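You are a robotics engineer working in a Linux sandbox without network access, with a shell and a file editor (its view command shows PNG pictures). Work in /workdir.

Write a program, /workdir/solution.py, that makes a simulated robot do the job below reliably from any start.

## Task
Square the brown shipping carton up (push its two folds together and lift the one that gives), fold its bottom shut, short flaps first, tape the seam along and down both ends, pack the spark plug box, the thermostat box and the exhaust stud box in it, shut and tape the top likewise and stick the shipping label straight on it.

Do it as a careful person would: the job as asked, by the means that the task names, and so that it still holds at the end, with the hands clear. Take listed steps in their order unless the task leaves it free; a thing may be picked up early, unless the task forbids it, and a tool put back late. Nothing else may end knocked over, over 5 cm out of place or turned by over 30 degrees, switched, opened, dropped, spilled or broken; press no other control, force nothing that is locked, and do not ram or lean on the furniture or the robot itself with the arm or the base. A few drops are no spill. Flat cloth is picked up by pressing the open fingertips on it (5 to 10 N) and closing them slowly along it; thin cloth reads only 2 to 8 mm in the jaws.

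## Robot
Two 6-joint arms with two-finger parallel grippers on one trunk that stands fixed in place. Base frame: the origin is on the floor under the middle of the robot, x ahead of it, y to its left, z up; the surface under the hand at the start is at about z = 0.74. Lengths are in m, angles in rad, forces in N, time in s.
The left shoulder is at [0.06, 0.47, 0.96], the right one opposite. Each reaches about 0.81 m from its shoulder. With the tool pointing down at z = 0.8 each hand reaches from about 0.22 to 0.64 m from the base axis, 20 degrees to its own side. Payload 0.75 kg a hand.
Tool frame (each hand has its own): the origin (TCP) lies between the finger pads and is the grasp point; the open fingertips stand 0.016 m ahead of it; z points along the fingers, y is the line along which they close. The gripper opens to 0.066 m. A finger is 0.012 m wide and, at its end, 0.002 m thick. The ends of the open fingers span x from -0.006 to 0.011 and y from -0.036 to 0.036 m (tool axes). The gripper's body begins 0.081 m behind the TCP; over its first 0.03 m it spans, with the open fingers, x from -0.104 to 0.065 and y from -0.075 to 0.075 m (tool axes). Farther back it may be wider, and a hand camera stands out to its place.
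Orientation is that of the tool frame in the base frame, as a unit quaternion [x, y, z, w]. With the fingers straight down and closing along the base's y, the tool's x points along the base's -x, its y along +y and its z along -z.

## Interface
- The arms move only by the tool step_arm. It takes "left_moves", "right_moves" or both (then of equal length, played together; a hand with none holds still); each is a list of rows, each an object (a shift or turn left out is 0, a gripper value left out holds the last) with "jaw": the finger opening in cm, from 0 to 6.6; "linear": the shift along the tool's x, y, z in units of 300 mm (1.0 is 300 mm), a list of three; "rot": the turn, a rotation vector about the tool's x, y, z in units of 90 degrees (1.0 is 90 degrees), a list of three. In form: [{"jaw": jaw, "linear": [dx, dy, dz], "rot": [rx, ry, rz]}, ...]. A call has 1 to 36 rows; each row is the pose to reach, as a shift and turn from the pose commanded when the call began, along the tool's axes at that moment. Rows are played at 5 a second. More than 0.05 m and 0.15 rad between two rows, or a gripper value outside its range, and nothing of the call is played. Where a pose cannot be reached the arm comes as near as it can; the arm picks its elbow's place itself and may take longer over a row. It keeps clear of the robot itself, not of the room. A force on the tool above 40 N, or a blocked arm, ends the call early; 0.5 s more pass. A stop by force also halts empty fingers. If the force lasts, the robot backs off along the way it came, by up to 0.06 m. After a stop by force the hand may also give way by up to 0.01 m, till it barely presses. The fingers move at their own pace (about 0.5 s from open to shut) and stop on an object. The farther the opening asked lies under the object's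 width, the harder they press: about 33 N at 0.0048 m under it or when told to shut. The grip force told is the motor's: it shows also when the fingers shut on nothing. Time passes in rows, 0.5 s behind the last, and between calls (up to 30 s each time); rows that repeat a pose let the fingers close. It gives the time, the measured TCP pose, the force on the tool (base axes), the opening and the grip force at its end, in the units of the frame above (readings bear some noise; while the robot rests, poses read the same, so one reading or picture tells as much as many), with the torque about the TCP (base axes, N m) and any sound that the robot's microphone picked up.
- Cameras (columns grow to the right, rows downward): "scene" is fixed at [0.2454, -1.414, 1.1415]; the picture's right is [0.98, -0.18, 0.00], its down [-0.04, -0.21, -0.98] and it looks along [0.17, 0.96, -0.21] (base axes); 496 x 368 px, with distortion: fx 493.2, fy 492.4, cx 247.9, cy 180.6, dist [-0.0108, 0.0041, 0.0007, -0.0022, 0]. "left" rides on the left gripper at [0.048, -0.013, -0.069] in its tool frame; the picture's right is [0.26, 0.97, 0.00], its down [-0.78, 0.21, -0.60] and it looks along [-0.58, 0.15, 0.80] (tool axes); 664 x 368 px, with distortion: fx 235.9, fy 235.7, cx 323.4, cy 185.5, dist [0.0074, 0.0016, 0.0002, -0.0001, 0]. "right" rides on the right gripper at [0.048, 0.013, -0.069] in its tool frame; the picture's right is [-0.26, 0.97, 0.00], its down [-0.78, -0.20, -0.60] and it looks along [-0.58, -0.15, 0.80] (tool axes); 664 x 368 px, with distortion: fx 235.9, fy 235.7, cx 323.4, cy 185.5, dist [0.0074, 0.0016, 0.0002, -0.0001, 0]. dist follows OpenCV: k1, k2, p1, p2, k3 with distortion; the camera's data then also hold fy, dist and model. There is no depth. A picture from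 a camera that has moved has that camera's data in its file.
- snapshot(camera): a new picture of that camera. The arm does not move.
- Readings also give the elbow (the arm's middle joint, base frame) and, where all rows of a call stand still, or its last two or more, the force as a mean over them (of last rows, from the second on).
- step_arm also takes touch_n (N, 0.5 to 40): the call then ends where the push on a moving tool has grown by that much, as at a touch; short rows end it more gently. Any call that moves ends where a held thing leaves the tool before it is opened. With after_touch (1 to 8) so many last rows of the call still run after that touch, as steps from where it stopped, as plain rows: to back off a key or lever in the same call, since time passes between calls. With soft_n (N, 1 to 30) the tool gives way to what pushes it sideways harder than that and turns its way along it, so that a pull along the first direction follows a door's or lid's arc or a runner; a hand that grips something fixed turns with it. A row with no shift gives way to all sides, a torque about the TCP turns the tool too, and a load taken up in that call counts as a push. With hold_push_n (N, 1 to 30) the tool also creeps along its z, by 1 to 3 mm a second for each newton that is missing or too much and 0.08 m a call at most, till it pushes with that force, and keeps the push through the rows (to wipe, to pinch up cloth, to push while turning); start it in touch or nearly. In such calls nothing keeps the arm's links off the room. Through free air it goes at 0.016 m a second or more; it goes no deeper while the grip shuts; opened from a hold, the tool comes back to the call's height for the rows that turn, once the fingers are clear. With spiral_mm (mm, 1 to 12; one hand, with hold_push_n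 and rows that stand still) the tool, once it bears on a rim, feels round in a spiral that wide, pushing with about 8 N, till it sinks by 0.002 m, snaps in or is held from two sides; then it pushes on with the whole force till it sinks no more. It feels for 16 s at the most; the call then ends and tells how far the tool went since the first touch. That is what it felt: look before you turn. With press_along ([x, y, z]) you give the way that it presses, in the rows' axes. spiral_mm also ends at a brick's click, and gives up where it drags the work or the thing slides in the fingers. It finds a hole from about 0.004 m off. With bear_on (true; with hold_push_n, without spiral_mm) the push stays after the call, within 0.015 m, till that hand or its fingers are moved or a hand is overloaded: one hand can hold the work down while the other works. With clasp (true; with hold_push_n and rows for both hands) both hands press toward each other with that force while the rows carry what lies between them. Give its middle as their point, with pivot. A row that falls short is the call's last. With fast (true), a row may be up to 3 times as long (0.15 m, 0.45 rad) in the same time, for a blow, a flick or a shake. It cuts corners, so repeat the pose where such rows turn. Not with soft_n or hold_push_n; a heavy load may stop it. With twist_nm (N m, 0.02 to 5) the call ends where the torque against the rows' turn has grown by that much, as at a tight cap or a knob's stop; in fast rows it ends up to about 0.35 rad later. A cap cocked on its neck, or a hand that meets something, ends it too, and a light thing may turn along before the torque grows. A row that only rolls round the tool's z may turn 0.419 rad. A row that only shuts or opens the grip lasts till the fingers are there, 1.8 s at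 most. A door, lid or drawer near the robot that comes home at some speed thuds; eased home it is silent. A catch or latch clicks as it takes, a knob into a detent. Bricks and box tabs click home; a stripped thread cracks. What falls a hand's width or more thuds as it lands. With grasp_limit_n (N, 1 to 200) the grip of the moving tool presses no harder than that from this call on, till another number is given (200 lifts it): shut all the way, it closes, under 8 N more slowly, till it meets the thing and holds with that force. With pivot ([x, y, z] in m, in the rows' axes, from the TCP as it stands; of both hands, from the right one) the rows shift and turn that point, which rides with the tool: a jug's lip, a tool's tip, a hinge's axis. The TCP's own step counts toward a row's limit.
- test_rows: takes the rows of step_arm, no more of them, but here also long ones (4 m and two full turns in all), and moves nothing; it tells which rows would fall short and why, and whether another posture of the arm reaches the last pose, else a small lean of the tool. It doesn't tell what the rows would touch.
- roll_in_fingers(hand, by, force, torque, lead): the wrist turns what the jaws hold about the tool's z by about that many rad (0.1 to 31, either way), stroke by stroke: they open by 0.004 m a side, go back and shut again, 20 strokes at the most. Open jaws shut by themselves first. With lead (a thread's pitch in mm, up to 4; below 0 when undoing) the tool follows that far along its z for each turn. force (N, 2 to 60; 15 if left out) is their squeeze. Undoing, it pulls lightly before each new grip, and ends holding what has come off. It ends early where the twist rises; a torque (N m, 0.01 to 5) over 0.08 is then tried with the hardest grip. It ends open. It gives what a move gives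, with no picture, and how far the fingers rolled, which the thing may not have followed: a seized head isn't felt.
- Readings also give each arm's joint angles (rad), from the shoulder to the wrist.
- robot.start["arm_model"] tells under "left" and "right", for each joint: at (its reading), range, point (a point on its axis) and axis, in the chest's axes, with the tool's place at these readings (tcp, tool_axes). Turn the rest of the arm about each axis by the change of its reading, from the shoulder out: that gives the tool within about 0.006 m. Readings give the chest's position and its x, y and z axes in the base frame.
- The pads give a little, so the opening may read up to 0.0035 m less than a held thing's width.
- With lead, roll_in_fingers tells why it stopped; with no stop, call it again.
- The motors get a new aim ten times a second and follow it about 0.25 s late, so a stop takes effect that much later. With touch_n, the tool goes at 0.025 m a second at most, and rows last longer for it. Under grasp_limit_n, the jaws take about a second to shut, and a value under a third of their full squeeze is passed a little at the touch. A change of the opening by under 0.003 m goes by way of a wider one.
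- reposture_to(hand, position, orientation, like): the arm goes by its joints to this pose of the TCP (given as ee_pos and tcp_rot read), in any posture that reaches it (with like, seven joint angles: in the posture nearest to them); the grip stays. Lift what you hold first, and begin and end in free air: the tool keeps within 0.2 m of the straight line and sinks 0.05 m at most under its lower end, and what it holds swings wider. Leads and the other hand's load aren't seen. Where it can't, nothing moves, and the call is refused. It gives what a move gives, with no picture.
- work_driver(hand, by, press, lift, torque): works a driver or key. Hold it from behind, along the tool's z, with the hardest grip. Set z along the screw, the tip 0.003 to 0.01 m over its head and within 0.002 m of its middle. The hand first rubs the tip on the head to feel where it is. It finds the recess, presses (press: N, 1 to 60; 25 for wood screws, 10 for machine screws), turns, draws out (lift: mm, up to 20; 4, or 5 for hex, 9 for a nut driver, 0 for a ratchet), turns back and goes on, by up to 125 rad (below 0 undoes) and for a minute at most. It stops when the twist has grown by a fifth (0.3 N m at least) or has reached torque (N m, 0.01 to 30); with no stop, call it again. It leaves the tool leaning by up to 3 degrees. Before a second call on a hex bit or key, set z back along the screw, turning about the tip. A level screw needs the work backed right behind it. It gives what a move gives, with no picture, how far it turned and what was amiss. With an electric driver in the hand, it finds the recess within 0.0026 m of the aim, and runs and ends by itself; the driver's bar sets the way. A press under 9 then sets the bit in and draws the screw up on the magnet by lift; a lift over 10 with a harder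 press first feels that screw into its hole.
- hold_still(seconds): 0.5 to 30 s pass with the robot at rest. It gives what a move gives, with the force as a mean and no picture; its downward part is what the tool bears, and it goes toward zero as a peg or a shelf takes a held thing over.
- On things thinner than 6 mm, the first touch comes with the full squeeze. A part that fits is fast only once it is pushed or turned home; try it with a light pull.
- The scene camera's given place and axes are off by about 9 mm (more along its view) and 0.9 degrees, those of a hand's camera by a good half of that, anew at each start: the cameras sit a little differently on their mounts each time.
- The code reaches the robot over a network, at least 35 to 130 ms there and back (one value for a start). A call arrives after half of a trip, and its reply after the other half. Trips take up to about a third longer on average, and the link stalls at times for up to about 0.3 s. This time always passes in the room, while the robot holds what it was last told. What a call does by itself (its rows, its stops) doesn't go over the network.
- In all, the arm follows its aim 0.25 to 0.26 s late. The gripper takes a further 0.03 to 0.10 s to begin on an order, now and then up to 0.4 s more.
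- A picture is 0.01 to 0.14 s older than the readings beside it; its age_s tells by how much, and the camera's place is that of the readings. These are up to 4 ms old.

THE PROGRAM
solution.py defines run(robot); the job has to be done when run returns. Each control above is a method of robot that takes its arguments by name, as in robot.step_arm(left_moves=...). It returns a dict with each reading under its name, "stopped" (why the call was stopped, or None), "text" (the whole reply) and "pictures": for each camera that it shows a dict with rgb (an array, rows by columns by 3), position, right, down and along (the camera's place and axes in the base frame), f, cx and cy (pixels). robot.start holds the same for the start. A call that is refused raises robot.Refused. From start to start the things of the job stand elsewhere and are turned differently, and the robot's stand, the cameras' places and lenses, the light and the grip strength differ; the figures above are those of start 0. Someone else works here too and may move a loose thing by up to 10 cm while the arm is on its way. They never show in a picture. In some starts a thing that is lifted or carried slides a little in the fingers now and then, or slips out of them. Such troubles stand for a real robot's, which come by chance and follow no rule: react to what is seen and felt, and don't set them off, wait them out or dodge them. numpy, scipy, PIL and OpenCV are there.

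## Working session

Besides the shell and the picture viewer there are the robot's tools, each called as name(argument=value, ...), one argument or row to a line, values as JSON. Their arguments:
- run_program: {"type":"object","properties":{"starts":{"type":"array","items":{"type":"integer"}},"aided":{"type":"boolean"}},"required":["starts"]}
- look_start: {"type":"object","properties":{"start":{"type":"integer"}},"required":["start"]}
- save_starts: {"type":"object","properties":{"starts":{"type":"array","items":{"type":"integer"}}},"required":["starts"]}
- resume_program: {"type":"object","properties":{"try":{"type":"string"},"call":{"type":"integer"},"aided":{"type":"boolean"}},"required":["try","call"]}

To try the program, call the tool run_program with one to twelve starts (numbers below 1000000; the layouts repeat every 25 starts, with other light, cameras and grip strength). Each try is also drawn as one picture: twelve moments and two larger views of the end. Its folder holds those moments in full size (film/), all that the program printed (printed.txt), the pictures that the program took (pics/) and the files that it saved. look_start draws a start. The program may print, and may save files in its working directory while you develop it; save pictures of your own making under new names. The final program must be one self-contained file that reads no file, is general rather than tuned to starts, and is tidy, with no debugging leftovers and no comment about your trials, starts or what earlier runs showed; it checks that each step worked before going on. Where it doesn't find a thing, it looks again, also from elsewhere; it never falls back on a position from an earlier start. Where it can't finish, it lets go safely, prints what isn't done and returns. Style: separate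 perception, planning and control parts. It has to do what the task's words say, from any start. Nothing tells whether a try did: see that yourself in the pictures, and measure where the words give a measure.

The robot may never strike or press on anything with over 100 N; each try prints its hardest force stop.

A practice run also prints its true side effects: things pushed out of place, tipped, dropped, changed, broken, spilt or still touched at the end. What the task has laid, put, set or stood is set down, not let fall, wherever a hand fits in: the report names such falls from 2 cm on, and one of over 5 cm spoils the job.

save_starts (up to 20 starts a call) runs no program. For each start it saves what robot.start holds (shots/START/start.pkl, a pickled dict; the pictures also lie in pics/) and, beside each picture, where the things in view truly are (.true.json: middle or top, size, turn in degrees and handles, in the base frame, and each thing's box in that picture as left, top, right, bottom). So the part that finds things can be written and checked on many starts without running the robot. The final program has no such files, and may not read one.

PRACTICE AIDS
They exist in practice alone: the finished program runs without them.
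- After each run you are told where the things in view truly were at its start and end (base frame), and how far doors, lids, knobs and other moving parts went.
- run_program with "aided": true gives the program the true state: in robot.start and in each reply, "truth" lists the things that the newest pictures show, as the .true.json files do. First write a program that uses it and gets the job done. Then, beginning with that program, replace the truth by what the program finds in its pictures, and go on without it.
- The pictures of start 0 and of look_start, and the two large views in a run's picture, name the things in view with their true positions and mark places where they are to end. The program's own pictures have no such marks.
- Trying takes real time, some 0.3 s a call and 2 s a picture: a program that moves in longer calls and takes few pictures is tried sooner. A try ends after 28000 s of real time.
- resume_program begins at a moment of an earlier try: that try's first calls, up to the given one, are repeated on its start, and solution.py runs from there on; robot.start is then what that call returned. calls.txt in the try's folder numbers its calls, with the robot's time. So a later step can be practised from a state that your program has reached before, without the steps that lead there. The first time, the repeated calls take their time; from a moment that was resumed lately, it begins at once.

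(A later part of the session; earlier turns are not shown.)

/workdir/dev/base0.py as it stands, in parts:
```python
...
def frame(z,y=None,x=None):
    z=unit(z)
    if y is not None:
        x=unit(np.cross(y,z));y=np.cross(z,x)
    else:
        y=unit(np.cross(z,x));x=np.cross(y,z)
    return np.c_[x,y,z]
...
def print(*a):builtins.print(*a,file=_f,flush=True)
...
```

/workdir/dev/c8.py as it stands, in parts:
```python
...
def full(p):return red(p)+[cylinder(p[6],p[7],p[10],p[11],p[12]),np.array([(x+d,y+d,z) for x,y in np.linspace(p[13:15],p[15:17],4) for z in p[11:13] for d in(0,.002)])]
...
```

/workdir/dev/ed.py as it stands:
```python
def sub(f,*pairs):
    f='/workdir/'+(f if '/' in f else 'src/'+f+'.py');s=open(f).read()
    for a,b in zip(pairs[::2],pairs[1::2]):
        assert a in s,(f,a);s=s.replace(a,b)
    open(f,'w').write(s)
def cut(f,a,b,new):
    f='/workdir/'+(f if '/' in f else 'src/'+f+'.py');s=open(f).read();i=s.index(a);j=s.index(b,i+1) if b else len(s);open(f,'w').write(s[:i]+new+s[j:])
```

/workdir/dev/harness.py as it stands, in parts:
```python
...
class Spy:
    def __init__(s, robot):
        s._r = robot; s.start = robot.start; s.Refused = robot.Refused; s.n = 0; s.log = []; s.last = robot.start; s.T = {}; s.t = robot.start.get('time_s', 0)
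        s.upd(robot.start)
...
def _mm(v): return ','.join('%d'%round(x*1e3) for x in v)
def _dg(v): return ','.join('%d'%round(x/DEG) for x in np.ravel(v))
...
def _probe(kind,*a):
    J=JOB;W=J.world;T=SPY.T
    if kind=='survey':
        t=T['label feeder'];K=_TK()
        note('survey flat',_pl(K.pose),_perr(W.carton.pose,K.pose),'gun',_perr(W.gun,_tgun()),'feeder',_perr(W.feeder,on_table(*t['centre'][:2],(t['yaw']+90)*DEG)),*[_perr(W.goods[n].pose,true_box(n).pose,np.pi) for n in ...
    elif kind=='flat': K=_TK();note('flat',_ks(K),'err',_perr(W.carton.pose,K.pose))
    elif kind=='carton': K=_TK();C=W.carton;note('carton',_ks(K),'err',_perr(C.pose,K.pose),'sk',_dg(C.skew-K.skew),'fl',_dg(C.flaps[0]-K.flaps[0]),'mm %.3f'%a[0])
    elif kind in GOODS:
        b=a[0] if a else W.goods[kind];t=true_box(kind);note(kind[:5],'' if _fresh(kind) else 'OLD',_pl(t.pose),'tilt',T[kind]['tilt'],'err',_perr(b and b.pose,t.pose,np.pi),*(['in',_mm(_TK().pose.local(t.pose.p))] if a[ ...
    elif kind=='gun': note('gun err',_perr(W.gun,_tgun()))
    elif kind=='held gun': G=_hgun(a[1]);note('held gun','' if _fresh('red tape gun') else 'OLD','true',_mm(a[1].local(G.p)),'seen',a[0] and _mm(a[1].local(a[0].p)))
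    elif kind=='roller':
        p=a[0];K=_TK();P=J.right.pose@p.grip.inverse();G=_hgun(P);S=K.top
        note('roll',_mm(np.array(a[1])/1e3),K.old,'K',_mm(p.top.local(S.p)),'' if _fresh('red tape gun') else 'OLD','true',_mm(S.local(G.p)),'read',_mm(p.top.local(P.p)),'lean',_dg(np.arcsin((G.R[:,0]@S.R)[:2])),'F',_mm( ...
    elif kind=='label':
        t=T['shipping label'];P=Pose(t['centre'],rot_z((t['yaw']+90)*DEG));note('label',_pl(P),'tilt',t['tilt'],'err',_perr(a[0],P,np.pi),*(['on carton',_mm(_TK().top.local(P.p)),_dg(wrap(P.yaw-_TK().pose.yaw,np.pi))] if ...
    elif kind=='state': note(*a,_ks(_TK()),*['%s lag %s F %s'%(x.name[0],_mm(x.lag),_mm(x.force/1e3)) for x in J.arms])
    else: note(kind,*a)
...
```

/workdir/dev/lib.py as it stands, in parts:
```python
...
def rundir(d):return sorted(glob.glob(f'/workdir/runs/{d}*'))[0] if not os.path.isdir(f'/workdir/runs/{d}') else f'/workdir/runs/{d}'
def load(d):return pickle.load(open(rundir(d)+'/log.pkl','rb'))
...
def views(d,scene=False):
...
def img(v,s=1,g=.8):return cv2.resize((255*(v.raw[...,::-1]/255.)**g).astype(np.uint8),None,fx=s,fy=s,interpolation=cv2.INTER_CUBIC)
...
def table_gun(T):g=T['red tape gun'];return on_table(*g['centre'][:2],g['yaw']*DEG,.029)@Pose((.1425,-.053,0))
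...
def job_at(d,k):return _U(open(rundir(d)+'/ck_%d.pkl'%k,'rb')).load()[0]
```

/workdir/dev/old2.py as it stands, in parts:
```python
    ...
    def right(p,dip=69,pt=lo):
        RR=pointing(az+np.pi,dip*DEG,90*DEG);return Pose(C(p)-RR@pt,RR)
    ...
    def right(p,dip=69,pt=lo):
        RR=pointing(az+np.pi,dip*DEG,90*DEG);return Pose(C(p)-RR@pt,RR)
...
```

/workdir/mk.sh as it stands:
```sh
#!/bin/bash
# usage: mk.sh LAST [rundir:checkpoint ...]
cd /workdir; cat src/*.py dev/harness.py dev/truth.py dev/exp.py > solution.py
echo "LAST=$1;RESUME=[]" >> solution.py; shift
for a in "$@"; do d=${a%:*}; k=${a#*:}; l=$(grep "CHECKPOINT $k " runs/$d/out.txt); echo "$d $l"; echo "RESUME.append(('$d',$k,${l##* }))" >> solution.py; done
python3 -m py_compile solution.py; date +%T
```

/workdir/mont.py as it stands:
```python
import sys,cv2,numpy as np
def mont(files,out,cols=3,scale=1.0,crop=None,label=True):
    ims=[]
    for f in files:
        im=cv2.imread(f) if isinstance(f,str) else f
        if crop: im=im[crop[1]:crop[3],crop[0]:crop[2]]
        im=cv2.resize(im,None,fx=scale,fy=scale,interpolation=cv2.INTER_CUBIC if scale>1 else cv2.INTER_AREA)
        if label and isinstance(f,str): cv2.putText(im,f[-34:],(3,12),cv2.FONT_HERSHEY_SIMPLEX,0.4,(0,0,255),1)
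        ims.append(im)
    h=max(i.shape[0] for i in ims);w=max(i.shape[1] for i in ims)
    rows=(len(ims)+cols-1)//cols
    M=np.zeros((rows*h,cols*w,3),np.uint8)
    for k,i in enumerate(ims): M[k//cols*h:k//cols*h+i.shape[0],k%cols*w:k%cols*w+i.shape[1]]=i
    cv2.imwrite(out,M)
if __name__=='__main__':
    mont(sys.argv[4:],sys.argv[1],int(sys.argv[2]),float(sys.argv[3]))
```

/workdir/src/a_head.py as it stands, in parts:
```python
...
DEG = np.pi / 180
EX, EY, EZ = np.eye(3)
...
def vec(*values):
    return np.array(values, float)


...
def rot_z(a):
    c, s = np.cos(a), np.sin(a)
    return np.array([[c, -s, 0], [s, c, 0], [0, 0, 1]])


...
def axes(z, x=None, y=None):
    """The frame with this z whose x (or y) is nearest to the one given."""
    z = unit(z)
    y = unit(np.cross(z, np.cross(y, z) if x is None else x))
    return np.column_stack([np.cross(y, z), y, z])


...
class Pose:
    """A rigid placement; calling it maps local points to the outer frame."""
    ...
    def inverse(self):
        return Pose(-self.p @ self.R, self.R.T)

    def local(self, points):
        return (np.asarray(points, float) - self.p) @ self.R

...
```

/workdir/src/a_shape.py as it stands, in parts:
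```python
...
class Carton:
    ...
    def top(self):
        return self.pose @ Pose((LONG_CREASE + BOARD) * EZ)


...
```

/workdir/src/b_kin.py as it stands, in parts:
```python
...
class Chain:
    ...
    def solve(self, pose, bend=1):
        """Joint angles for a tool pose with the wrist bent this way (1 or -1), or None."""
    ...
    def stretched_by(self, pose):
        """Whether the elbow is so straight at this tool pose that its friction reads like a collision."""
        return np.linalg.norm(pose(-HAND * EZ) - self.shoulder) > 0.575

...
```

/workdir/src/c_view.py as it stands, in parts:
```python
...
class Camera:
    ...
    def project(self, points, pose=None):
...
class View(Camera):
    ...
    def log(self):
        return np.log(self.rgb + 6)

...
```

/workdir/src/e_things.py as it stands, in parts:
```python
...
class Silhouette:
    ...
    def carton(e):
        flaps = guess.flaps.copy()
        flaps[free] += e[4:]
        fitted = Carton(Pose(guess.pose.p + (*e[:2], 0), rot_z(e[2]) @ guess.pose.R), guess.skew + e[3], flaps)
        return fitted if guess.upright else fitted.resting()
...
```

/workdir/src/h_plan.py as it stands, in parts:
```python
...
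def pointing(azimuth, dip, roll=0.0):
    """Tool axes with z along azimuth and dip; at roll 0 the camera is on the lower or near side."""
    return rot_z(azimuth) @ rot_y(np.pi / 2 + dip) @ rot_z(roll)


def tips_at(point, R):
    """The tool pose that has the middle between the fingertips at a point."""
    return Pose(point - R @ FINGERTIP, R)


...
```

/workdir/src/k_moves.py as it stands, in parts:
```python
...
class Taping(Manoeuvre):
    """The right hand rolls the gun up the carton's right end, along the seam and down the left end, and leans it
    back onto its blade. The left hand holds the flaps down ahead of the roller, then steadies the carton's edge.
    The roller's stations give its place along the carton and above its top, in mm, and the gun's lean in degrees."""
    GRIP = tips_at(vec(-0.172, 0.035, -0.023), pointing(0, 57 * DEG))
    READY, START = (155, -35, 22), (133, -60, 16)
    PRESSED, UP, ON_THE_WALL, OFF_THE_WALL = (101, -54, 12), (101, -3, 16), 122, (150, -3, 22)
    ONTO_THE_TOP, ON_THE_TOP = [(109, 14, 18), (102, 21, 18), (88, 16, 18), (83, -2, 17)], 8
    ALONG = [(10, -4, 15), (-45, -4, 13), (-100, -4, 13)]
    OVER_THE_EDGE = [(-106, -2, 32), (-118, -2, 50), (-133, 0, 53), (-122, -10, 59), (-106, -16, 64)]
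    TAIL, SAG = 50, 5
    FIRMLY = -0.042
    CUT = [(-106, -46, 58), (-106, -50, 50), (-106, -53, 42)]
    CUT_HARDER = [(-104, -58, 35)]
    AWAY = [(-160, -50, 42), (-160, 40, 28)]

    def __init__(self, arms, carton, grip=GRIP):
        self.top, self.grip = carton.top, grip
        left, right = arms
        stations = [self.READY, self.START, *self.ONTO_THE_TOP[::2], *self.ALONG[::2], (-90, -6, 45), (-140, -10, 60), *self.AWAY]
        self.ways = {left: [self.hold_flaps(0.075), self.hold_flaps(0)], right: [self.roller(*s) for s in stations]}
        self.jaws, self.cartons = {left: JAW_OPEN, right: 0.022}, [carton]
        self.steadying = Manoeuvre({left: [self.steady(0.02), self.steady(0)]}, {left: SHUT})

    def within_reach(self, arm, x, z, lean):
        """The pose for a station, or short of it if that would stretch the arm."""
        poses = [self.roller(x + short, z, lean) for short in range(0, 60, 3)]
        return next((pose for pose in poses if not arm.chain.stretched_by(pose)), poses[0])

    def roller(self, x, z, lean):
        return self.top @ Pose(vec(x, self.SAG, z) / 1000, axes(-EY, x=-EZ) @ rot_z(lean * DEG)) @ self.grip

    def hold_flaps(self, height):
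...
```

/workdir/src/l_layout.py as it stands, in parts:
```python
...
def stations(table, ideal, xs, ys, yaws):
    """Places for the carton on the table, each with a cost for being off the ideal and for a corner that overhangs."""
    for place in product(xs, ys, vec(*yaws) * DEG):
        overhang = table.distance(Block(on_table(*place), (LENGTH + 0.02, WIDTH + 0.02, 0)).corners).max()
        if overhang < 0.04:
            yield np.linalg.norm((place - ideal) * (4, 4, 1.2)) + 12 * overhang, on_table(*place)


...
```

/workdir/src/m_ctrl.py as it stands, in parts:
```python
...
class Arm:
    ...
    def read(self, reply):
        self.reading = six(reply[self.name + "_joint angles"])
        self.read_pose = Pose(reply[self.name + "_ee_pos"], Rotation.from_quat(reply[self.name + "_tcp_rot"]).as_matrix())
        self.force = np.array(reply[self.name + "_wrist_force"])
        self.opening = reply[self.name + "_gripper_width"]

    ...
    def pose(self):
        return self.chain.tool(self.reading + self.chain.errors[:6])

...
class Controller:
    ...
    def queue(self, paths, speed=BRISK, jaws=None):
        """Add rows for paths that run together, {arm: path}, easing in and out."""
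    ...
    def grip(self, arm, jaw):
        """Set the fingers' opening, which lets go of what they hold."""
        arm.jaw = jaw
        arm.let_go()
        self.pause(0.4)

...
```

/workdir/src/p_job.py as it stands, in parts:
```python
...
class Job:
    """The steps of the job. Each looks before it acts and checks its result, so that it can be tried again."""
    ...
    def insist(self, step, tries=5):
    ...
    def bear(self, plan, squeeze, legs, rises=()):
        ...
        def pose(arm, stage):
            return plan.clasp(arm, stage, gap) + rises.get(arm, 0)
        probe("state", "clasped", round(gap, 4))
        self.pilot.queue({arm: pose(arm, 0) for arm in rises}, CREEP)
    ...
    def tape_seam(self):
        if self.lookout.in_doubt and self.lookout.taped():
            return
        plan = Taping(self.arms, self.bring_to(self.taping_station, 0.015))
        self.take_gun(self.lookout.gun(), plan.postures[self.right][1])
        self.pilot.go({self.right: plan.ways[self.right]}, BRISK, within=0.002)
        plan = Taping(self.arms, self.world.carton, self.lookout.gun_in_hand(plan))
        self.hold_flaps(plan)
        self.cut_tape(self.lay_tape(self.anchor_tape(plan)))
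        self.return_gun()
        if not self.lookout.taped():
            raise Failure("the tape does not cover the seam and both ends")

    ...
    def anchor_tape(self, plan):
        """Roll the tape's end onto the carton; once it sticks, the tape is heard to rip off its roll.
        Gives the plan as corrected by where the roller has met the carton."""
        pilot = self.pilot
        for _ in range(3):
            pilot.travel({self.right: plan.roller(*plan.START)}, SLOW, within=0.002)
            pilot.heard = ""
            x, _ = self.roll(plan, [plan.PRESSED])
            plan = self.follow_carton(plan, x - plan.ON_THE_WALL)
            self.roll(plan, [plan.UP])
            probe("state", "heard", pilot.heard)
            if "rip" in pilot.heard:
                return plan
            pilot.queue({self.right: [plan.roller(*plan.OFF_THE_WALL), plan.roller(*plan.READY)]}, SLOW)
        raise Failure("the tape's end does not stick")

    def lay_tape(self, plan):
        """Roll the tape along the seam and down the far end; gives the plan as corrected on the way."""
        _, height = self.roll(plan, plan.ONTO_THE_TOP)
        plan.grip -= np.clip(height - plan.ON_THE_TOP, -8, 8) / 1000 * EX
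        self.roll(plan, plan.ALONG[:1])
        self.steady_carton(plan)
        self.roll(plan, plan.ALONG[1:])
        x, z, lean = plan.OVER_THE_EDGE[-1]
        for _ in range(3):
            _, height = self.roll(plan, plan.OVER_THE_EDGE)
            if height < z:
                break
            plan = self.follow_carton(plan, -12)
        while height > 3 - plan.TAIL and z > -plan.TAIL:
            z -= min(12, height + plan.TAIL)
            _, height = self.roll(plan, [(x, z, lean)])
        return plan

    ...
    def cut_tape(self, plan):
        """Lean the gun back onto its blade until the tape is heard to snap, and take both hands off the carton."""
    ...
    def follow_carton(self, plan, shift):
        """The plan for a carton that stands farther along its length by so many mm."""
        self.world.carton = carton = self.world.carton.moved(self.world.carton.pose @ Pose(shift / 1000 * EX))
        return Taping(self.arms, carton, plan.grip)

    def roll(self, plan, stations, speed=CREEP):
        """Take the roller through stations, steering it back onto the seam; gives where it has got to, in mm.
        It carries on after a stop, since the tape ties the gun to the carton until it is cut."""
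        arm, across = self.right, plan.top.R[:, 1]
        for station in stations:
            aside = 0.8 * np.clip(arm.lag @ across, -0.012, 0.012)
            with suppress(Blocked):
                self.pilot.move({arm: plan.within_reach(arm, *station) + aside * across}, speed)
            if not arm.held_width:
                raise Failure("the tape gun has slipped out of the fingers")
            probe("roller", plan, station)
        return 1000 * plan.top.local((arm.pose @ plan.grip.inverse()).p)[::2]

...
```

```bash
cd /workdir; export OMP_NUM_THREADS=1; cat > /tmp/a.py <<'E'
exec(open('/workdir/dev/lib.py').read())
V=views('056_start27',True)
print([(v.n,) for v in V if 270<v.n<310])
sel=[v for v in V if v.n in(306,307)]
cv2.imwrite('v/a.png',np.vstack([img(v,1.4) for v in sel]))
for e in load('056_start27'):
    if 263<=e['n']<=291: print(e['n'],e['state']['right_gripper_width'],e['state']['right_grasp_force'],e['r'].get('heard'),np.round(e['state']['right_joint angles'],2))
E
python3 /tmp/a.py
```

```text
[(301,), (303,), (304,), (306,), (307,)]
263 0.022 21.4 None [ 0.6  -0.2   0.    2.12 -0.68  0.34 -2.72]
264 0.023 21.1 None [ 0.62 -0.21  0.    2.1  -0.58  0.37 -2.8 ]
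265 0.0235 20.6 rip, rip [ 0.73 -0.23  0.    1.95 -0.63  0.57 -2.78]
266 0.022 20.6 None [ 0.75 -0.24  0.    1.92 -0.62  0.62 -2.78]
267 0.022 21.3 None [ 0.77 -0.24  0.    1.89 -0.62  0.65 -2.76]
268 0.022 21.3 None [ 0.81 -0.22  0.    1.9  -0.67  0.66 -2.7 ]
269 0.022 21.1 rip [ 0.82 -0.23  0.    1.93 -0.74  0.6  -2.65]
270 0.022 20.6 rip, rip [ 1.02 -0.18  0.    1.86 -0.85  0.74 -2.42]
271 0.022 20.7 None [ 1.02 -0.18  0.    1.86 -0.85  0.74 -2.42]
272 0.022 21.9 None [ 1.02 -0.17  0.    1.86 -0.85  0.75 -2.42]
273 0.022 21.0 None [ 1.02 -0.17  0.    1.86 -0.85  0.75 -2.42]
274 0.022 21.7 None [ 1.02 -0.17  0.    1.86 -0.85  0.75 -2.42]
275 0.022 20.5 rip, rip [ 1.13 -0.1   0.    1.78 -0.89  0.82 -2.31]
276 0.0222 20.6 rip, rip [ 1.26  0.01  0.    1.65 -0.93  0.93 -2.22]
277 0.0225 20.9 None [ 1.45  0.27  0.    1.4  -1.1   1.24 -2.31]
278 0.0235 21.7 None [ 1.56  0.58  0.    1.12 -1.22  1.46 -2.47]
279 0.0222 21.0 None [ 1.59  0.69  0.    0.98 -1.23  1.52 -2.5 ]
280 0.0222 21.1 None [ 1.6   0.75  0.    1.   -1.28  1.54 -2.52]
281 0.023 21.0 None [ 1.6   0.77  0.    1.05 -1.32  1.54 -2.49]
282 0.023 21.1 None [ 1.6   0.78  0.    1.07 -1.32  1.53 -2.46]
283 0.023 21.2 None [ 1.58  0.7   0.    1.17 -1.29  1.47 -2.36]
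284 0.023 21.2 None [ 1.55  0.58  0.    1.29 -1.24  1.38 -2.28]
285 0.023 21.2 None [ 1.52  0.46  0.    1.4  -1.19  1.29 -2.19]
286 0.023 20.8 None [ 1.48  0.35  0.    1.5  -1.16  1.17 -2.12]
287 0.023 21.1 None [ 1.57  0.72  0.    1.14 -1.28  1.47 -2.38]
288 0.023 20.8 None [ 1.55  0.58  0.    1.29 -1.24  1.38 -2.28]
289 0.023 20.9 None [ 1.51  0.46  0.    1.4  -1.19  1.28 -2.19]
290 0.023 21.5 None [ 1.48  0.35  0.    1.5  -1.16  1.18 -2.12]
291 0.023 20.7 snap [ 1.57  0.64  0.    1.1  -1.15  1.39 -2.3 ]
```

View /workdir/v/a.png

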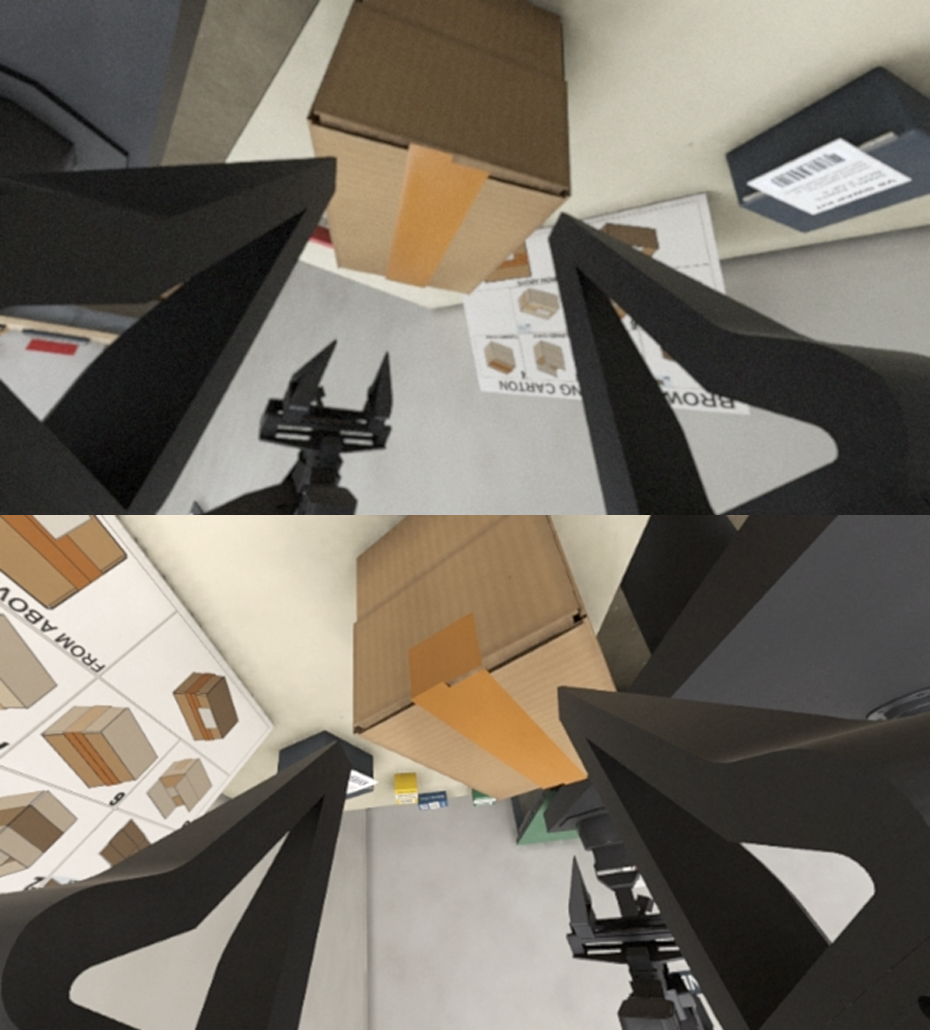

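```bash
cd /workdir; export OMP_NUM_THREADS=1; cat > /tmp/a.py <<'E'
exec(open('/workdir/dev/lib.py').read())
import re
for d in ('056_start25','055_start26','055_start28','056_start27'):
    L={e['n']:e for e in load(d)}
    print(d);on=False;c=0
    for l in open(rundir(d)+'/out.txt'):
        m=re.match(r'\[(\d+) \d+s\] roll (\S+) .*true (\S+) read (\S+) lean (\S+)',l)
        if not m:continue
        e=L[int(m[1])]
        if m[2]=='-106,-2,32':on=True;c+=1;print()
        if on and c<3: print('  ',m[1],m[2],'true',m[3],'read',m[4],m[5],e['state']['right_gripper_width'],round(e['state']['right_grasp_force']),e['r'].get('heard') or '')
        if m[2]=='-106,-46,58':on=False
E
python3 /tmp/a.py
```

```text
056_start25

   246 -106,-2,32 true -99,3,8 read -101,6,8 34,-1 0.0218 28 rip
   247 -118,-2,50 true -102,1,8 read -109,4,3 55,-2 0.0224 27 
   248 -133,0,53 true -134,0,-15 read -132,-2,-13 52,-2 0.0218 28 
   249 -122,-10,59 true -127,-2,-30 read -126,-4,-27 57,-2 0.0218 28 
   250 -106,-16,64 true -126,-3,-46 read -114,0,-33 57,-3 0.0232 27 rip
   251 -106,-28,64 true -124,-3,-57 read -115,1,-44 57,-3 0.0232 28 
   252 -106,-34,64 true -126,-3,-64 read -115,0,-50 57,-3 0.0232 28 
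   253 -106,-46,58 true -126,-3,-64 read -113,2,-52 51,-3 0.0232 28 

   477 -106,-2,32 true -103,6,7 read -100,11,7 33,0 0.0218 28 
   478 -118,-2,50 true -113,4,7 read -113,10,7 52,0 0.0218 28 
   479 -133,0,53 true -131,0,-2 read -131,8,-3 54,-1 0.0218 28 
   480 -122,-10,59 true -127,1,-16 read -125,7,-15 58,-1 0.0218 28 
   481 -106,-16,64 true -127,-4,-35 read -116,9,-23 58,-2 0.0228 28 rip
   482 -106,-28,64 true -127,-3,-47 read -115,9,-36 58,-2 0.0228 28 rip
   483 -106,-40,64 true -126,-2,-57 read -115,11,-46 57,-2 0.0228 28 snap, rip
   484 -106,-44,64 true -127,-2,-63 read -115,11,-51 57,-2 0.0228 28 
   485 -106,-46,58 true -126,-3,-55 read -113,9,-45 51,-2 0.0228 28 
055_start26
055_start28
056_start27

   277 -106,-2,32 true -101,2,8 read -104,4,4 38,0 0.0225 21 
   278 -118,-2,50 true -108,-1,7 read -115,0,-5 58,-1 0.0235 22 
   279 -133,0,53 true -148,-9,-24 read -135,-2,-16 51,-3 0.0222 21 
   280 -122,-10,59 true -133,-12,-35 read -121,-4,-28 57,-3 0.0222 21 
   281 -106,-16,64 true -126,-13,-51 read -109,-2,-37 59,-4 0.023 21 
   282 -106,-28,64 true -126,-12,-63 read -108,0,-49 59,-4 0.023 21 
   283 -106,-46,58 true -126,-9,-73 read -107,1,-60 53,-4 0.023 21 

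   355 -106,-2,32 true -110,-2,8 read -103,9,7 35,-1 0.022 21 
   356 -118,-2,50 true -135,-11,-16 read -122,1,-12 48,-3 0.0222 21 
   357 -133,0,53 true -149,-7,-15 read -136,6,-12 52,-3 0.0222 21 
   358 -122,-10,59 true -136,-12,-28 read -123,2,-24 58,-3 0.0222 21 
   359 -106,-16,64 true -126,-8,-38 read -111,5,-30 60,-3 0.0225 21 
   360 -106,-28,64 true -126,-9,-51 read -110,4,-42 60,-3 0.0225 21 
   361 -106,-36,64 true -126,-10,-60 read -109,4,-50 60,-3 0.0227 21 
   362 -106,-46,58 true -127,-11,-62 read -108,4,-52 53,-4 0.0227 20 
```

```bash
cd /workdir; export OMP_NUM_THREADS=1; grep -n "GUN" src/*.py | cut -c1-220 | head; grep -n "^GUN" -A4 src/e_things.py; grep -n "LENGTH, \|^BOARD\|^FLAP" src/*.py | head -3; cat > /tmp/a.py <<'E'
exec(open('/workdir/dev/lib.py').read())
V=views('056_start27',True)
ims=[]
for v in V:
    if v.n in(175,219):
        G=table_gun(v.T)
        xs,ys=np.meshgrid(np.arange(-.31,.04,.0004),np.arange(.16,-.06,-.0004))
        P=G(np.c_[xs.ravel(),ys.ravel(),np.full(xs.size,0.0)]);uv=v.project(P).astype(np.float32)
        im=cv2.remap(img(v),uv[:,0].reshape(xs.shape),uv[:,1].reshape(xs.shape),cv2.INTER_CUBIC)
        for x in np.arange(-.3,.04,.05):
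            for y in np.arange(-.05,.16,.05):cv2.circle(im,(int((x+.31)/.0004),int((.16-y)/.0004)),2,(0,255,0),-1)
        ims.append(im)
cv2.imwrite('v/a.png',np.vstack(ims))
E
python3 /tmp/a.py
```

```text
src/e_things.py:13:GUN_HEIGHT = 0.029
src/e_things.py:14:GUN_RED = [Block(Pose((-0.2265, 0.0345, 0)), (0.133, 0.021, 0.032)).edges, cylinder(-0.1045, 0.0625, 0.038, 0.025),
src/e_things.py:16:GUN_TAPE = [cylinder(-0.1045, 0.0625, 0.0525, -0.024, 0.024),
src/e_things.py:18:GUN = Spheres([(0, 0, z, 0.015) for z in (-0.015, 0.015)], [(-0.03, 0.012, z, 0.022) for z in (-0.01, 0.01)],
src/e_things.py:162:    red, tape = [pose(part) for part in GUN_RED], [pose(part) for part in GUN_TAPE]
src/e_things.py:174:        return on_table(*place, GUN_HEIGHT) @ Pose((0.17, -0.045, 0))
src/e_things.py:184:    regions = [view.covered(pose(part)) & ~view.robot_mask for part in GUN_RED[:2]]
src/e_things.py:191:    for colour, part in (("red", GUN_RED[0]), ("tape", GUN_TAPE[0])):
src/e_things.py:208:        for part in GUN_TAPE if gun else ():
src/f_world.py:17:        return self.furniture + ([GUN.at(self.gun)] if self.gun else [])
13:GUN_HEIGHT = 0.029
14:GUN_RED = [Block(Pose((-0.2265, 0.0345, 0)), (0.133, 0.021, 0.032)).edges, cylinder(-0.1045, 0.0625, 0.038, 0.025),
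15-           Block(Pose((-0.172, 0.0345, -0.02)), (0.024, 0.021, 0.014)).corners, cylinder(-0.1045, 0.0625, 0.016, 0.029)[::3]]
16:GUN_TAPE = [cylinder(-0.1045, 0.0625, 0.0525, -0.024, 0.024),
17-            Block(Pose((-0.03, 0.026, 0), rot_z(-55 * DEG)), (0.075, 0.001, 0.048)).edges]
18:GUN = Spheres([(0, 0, z, 0.015) for z in (-0.015, 0.015)], [(-0.03, 0.012, z, 0.022) for z in (-0.01, 0.01)],
19-              np.insert(cylinder(-0.1045, 0.0625, 0.026, 0)[::4], 3, 0.034, axis=1),
20-              [(x, 0.035, 0, 0.021) for x in np.arange(-0.28, -0.15, 0.028)])
21-# The angles at which the carton's short and long flaps come to rest in the course of the job.
22-FLAP_RESTS = np.array([(0, 0), (0, -53), (90, -53), (90, 0), (90, 42), (90, 90)]) * DEG
src/a_head.py:27:LENGTH, WIDTH, BOARD = 0.22, 0.15, 0.0035
src/a_shape.py:80:        middle = (-across * WIDTH, EX * LENGTH, across * WIDTH, -EX * LENGTH)[k] / 2
src/a_shape.py:91:        spans, heights = (LENGTH, WIDTH) * 2, (2 * LONG_CREASE, 2 * SHORT_CREASE) * 2
```

View /workdir/v/a.png

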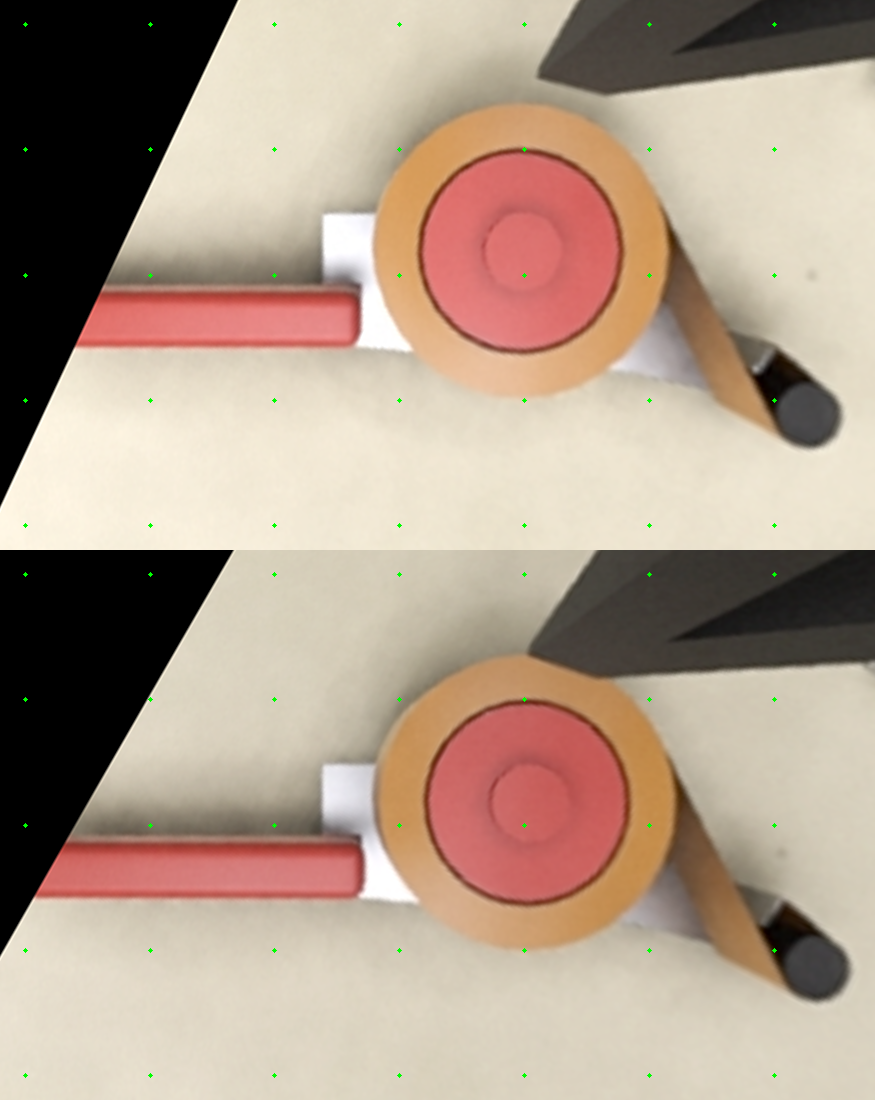

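```bash
cd /workdir; export OMP_NUM_THREADS=1; cp -r src /tmp/src_056; cat > /tmp/e.py <<'E'
exec(open('/workdir/dev/ed.py').read())
cut('k_moves','''    The roller's stations give''','''    def __init__(self, arms, carton, grip=GRIP)''','''    The roller's stations give its place along the carton and above its top, in mm, and the gun's lean in degrees.
    On a wall the handle pries the fingers apart, so there the hand also twists ahead of the gun by some degrees."""
    GRIP = tips_at(vec(-0.172, 0.035, -0.023), pointing(0, 57 * DEG))
    READY, START = (155, -35, 22), (135, -56, 16)
    PRESSED, UP, OFF_THE_WALL = (112, -52, 14, -10), (112, -3, 15, -12), (150, -3, 22)
    ONTO_THE_TOP, ON_THE_TOP = [(116, 2, 17), (110, 18, 18), (92, 16, 18), (87, -2, 17)], 8
    ALONG = [(10, -4, 15), (-45, -4, 13), (-104, -4, 13)]
    OVER_THE_EDGE = [(-112, 14, 20), (-126, 16, 48), (-134, 2, 55), (-126, -8, 59), (-114, -10, 62, 15)]
    TAIL, SAG = 52, 5
    FIRMLY = -0.042
    CUT = [(-112, -50, 56, 13), (-112, -54, 47, 12), (-112, -57, 38, 12)]
    CUT_HARDER = [(-110, -60, 31, 14)]
    AWAY = [(-160, -50, 42), (-160, 40, 28)]

''')
sub('k_moves','''    def within_reach(self, arm, x, z, lean):''','''    def within_reach(self, arm, x, *rest):''',
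'self.roller(x + short, z, lean)','self.roller(x + short, *rest)',
'''    def roller(self, x, z, lean):
        return self.top @ Pose(vec(x, self.SAG, z) / 1000, axes(-EY, x=-EZ) @ rot_z(lean * DEG)) @ self.grip
''','''    def roller(self, x, z, lean, twist=0):
        return self.top @ Pose(vec(x, self.SAG, z) / 1000, axes(-EY, x=-EZ) @ rot_z(lean * DEG)) @ self.twisted(twist)

    def twisted(self, twist=0):
        """The tool's pose in the gun's frame."""
        return self.grip @ Pose(R=rot_z(-twist * DEG))
''')
sub('p_job','''        self.cut_tape(self.lay_tape(self.anchor_tape(plan)))''','''        self.anchor_tape(plan)
        self.cut_tape(self.lay_tape(plan))''',
'''the tape is heard to rip off its roll.
        Gives the plan as corrected by where the roller has met the carton."""''','''the tape is heard to rip off its roll."""''',
'''            x, _ = self.roll(plan, [plan.PRESSED])
            plan = self.follow_carton(plan, x - plan.ON_THE_WALL)
            self.roll(plan, [plan.UP])
''','''            self.roll(plan, [plan.PRESSED, plan.UP])
''','''                return plan
            pilot.queue({self.right: [plan.roller(*plan.OFF''','''                return
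            pilot.queue({self.right: [plan.roller(*plan.OFF''',
'_, height = self.roll','height = self.roll',
'x, z, lean = plan.OVER_THE_EDGE[-1]','x, z, lean, twist = plan.OVER_THE_EDGE[-1]','if height < z:','if height < 0:',
'[(x, z, lean)]','[(x, z, lean, twist)]',
'gives where it has got to, in mm.','gives its height at the end, in mm.',
'(arm.pose @ plan.grip.inverse()).p)[::2]','(arm.pose @ plan.twisted(*stations[-1][3:]).inverse()).p)[2]')
sub('dev/harness.py',"P=J.right.pose@p.grip.inverse();G","P=J.right.pose@p.twisted(*a[1][3:]).inverse();G",
"'F',_mm(J.right.force@S.R/1e3),'fl',_dg(K.flaps[0,::2]))","'F',_mm(J.right.force@S.R/1e3),'fl',_dg(K.flaps[0,::2]),'w%.1f'%(J.right.opening*1e3),SPY.log[-1]['r'].get('heard') or '')")
E
python3 /tmp/e.py; cat > /tmp/a.py <<'E'
exec(open('/workdir/dev/lib.py').read())
J=job_at('056_start25',5);p=Taping(J.arms,J.world.carton);c=J.right.chain
print(c.low,c.high)
for K in (J.world.carton,job_at('056_start25',13).world.carton):
  p=Taping(J.arms,K)
  for s in [p.START,p.PRESSED,p.UP,*p.OVER_THE_EDGE,(-114,-50,62,15),*p.CUT]:
    P=p.roller(*s);print(s,c.solve(P,1),c.stretched_by(P),(p.top.local((P@p.grip.inverse()).p)*1e3).round())
E
python3 /tmp/a.py
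```

```text
[-2.9243 -1.6851  0.1649 -2.9243 -1.7026 -2.9243] [2.9243 1.0917 2.9767 2.9243 2.0691 2.9243]
(135, -56, 16) [ 0.5335 -0.1893  2.1467 -0.6063  0.2042 -2.803 ] False [135.   5. -56.]
(112, -52, 14, -10) [ 0.58   -0.1971  2.1351 -0.6163  0.238  -2.5675] False [ 85.  10. -51.]
(112, -3, 15, -12) [ 0.5978 -0.2431  2.0119 -0.4282  0.3967 -2.7422] False [80. 11. -2.]
(-112, 14, 20) [ 1.3144  0.0715  1.6199 -1.0028  0.9862 -2.2085] False [-112.    5.   14.]
(-126, 16, 48) [ 1.528   0.4599  1.2619 -1.2191  1.3607 -2.413 ] False [-126.    5.   16.]
(-134, 2, 55) [ 1.5656  0.5889  1.1761 -1.2735  1.4254 -2.4528] False [-134.    5.    2.]
(-126, -8, 59) [ 1.5709  0.6269  1.1967 -1.31    1.4384 -2.449 ] False [-126.    5.   -8.]
(-114, -10, 62, 15) [ 1.5677  0.6324  1.236  -1.3385  1.4428 -2.7087] False [-92.   3.  25.]
(-114, -50, 62, 15) [ 1.5677  0.6833  1.2853 -1.3522  1.4203 -2.6101] False [-92.   3. -15.]
(-112, -50, 56, 13) [ 1.5449  0.593   1.3633 -1.3185  1.3609 -2.5115] False [-89.   3. -22.]
(-112, -54, 47, 12) [ 1.5059  0.4719  1.4729 -1.2728  1.2619 -2.3979] False [-87.   3. -32.]
(-112, -57, 38, 12) [ 1.4558  0.3522  1.5838 -1.2325  1.1483 -2.3086] False [-84.   3. -39.]
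(135, -56, 16) [ 0.5482 -0.0695  2.2984 -2.0862  0.1968 -1.2702] False [135.   5. -56.]
(112, -52, 14, -10) [ 0.5952 -0.08    2.2878 -1.9096  0.2038 -1.2185] False [ 85.  10. -51.]
(112, -3, 15, -12) [ 0.6132 -0.1712  2.1978 -1.0973  0.2439 -2.0198] False [80. 11. -2.]
(-112, 14, 20) [ 1.3052  0.1574  1.7563 -1.1473  0.9152 -1.9446] False [-112.    5.   14.]
(-126, 16, 48) [ 1.5051  0.5686  1.3289 -1.253   1.3281 -2.2337] False [-126.    5.   16.]
(-134, 2, 55) [ 1.5403  0.7146  1.2028 -1.2908  1.4051 -2.298 ] False [-134.    5.    2.]
(-126, -8, 59) [ 1.5453  0.7655  1.1981 -1.3219  1.4258 -2.3062] False [-126.    5.   -8.]
(-114, -10, 62, 15) [ 1.5423  0.7784  1.225  -1.3478  1.4349 -2.5707] False [-92.   3.  25.]
(-114, -50, 62, 15) [ 1.5423  0.8478  1.2382 -1.3596  1.4171 -2.4892] False [-92.   3. -15.]
(-112, -50, 56, 13) [ 1.521   0.7486  1.3434 -1.337   1.3512 -2.3709] False [-89.   3. -22.]
(-112, -54, 47, 12) [ 1.4845  0.6188  1.4836 -1.3125  1.2435 -2.2308] False [-87.   3. -32.]
(-112, -57, 38, 12) [ 1.4375  0.4932  1.6204 -1.3014  1.1226 -2.1121] False [-84.   3. -39.]
```

```bash
cd /workdir; cat > dev/exp.py <<'E'
Job.insist.__defaults__=(2,)
E
./mk.sh 5 056_start27:4
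```

```text
056_start27 [156 292s] CHECKPOINT 4 292.0
05:30:18
```

resume_program(
  try="056_start27",
  call=156,
  aided=true,
)

```text
start 27: the program ran to its end; ended at 700 s after 185 calls; force stops 0; side effects: none; picture: runs/057_start27/film.png
truly, at the start (base frame, m): brown shipping carton middle [0.416, -0.079, 0.742], turned -101.0 degrees; spark plug box middle [0.552, 0.275, 0.76], turned 171.0 degrees; brown shipping carton inside top [0.372, -0.07, 0.818], turned -101.0 degrees; thermostat box middle [0.351, 0.173, 0.76], turned 173.0 degrees; exhaust stud box middle [0.495, 0.115, 0.755], turned 145.0 degrees; shipping label middle [0.627, 0.085, 0.815], turned -66.0 degrees; brown shipping carton back bottom flap middle [0.299, -0.208, 0.751], turned to 0.0 degrees (shut 90.0, open 0.0); brown shipping carton front bottom flap middle [0.329, -0.061, 0.742], turned to 0.0 degrees (shut 90.0, open 0.0); brown shipping carton left bottom flap middle [0.34, -0.028, 0.748], turned to 0.0 degrees (shut 90.0, open 0.0); brown shipping carton back wall middle [0.387, -0.226, 0.751], turned to 178.0 degrees (shut 90.0, open 0.0); brown shipping carton left wall middle [0.423, -0.044, 0.748], turned to 2.0 degrees (shut 90.0, open 0.0); brown shipping carton back top flap middle [0.474, -0.243, 0.751], turned to 0.0 degrees (shut 90.0, open 0.0); brown shipping carton front top flap middle [0.503, -0.096, 0.742], turned to 0.0 degrees (shut 90.0, open 0.0); brown shipping carton left top flap middle [0.506, -0.061, 0.748], turned to 0.0 degrees (shut 90.0, open 0.0); label feeder middle [0.657, 0.099, 0.777], turned -66.0 degrees
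truly, at the end (base frame, m): brown shipping carton middle [0.322, -0.225, 0.866], turned -55.0 degrees; spark plug box middle [0.552, 0.275, 0.76], turned 171.0 degrees; brown shipping carton inside top [0.385, -0.181, 0.911], turned -55.0 degrees; thermostat box middle [0.371, 0.376, 0.76], turned 179.0 degrees; exhaust stud box middle [0.504, 0.391, 0.755], turned 90.0 degrees; shipping label middle [0.627, 0.085, 0.815], turned -66.0 degrees; brown shipping carton left bottom flap middle [0.344, -0.124, 0.913], turned to 90.4 degrees (shut 90.0, open 0.0); brown shipping carton right bottom flap middle [0.431, -0.244, 0.912], turned to 91.1 degrees (shut 90.0, open 0.0); brown shipping carton left wall middle [0.323, -0.092, 0.866], turned to 87.4 degrees (shut 90.0, open 0.0); brown shipping carton right wall middle [0.451, -0.276, 0.866], turned to 87.4 degrees (shut 90.0, open 0.0); brown shipping carton front bottom flap middle [0.354, -0.203, 0.917], turned to 90.1 degrees (shut 90.0, open 0.0); brown shipping carton back bottom flap middle [0.421, -0.165, 0.917], turned to 90.3 degrees (shut 90.0, open 0.0); brown shipping carton right top flap middle [0.451, -0.276, 0.782], turned to 0.1 degrees (shut 90.0, open 0.0); brown shipping carton left top flap middle [0.323, -0.092, 0.782], turned to 0.0 degrees (shut 90.0, open 0.0); brown shipping carton back wall middle [0.452, -0.143, 0.866], turned to 92.6 degrees (shut 90.0, open 0.0); brown shipping carton front top flap middle [0.323, -0.225, 0.778], turned to 0.8 degrees (shut 90.0, open 0.0)
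truly, parts that move: brown shipping carton back bottom flap turns from 90 (shut) to 0 (open) degrees: 0 at the start, -12.7 to 90.4 on the way, 90.3 at the end; brown shipping carton front bottom flap turns from 90 (shut) to 0 (open) degrees: 0 at the start, -1.5 to 90.3 on the way, 90.1 at the end; brown shipping carton left bottom flap turns from 90 (shut) to 0 (open) degrees: 0 at the start, 0 to 151 on the way, 90.4 at the end; brown shipping carton back wall turns from 90 (shut) to 0 (open) degrees: 178 at the start, 46.3 to 178 on the way, 92.6 at the end; brown shipping carton left wall turns from 90 (shut) to 0 (open) degrees: 2 at the start, 2 to 133.7 on the way, 87.4 at the end; brown shipping carton back top flap turns from 90 (shut) to 0 (open) degrees: 0 at the start, 0 to 2.7 on the way, 0.7 at the end; brown shipping carton front top flap turns from 90 (shut) to 0 (open) degrees: 0 at the start, -1.4 to 4.2 on the way, 0.8 at the end; brown shipping carton left top flap turns from 90 (shut) to 0 (open) degrees: 0 at the start, 0 to 0 on the way, 0 at the end
ok 5
```

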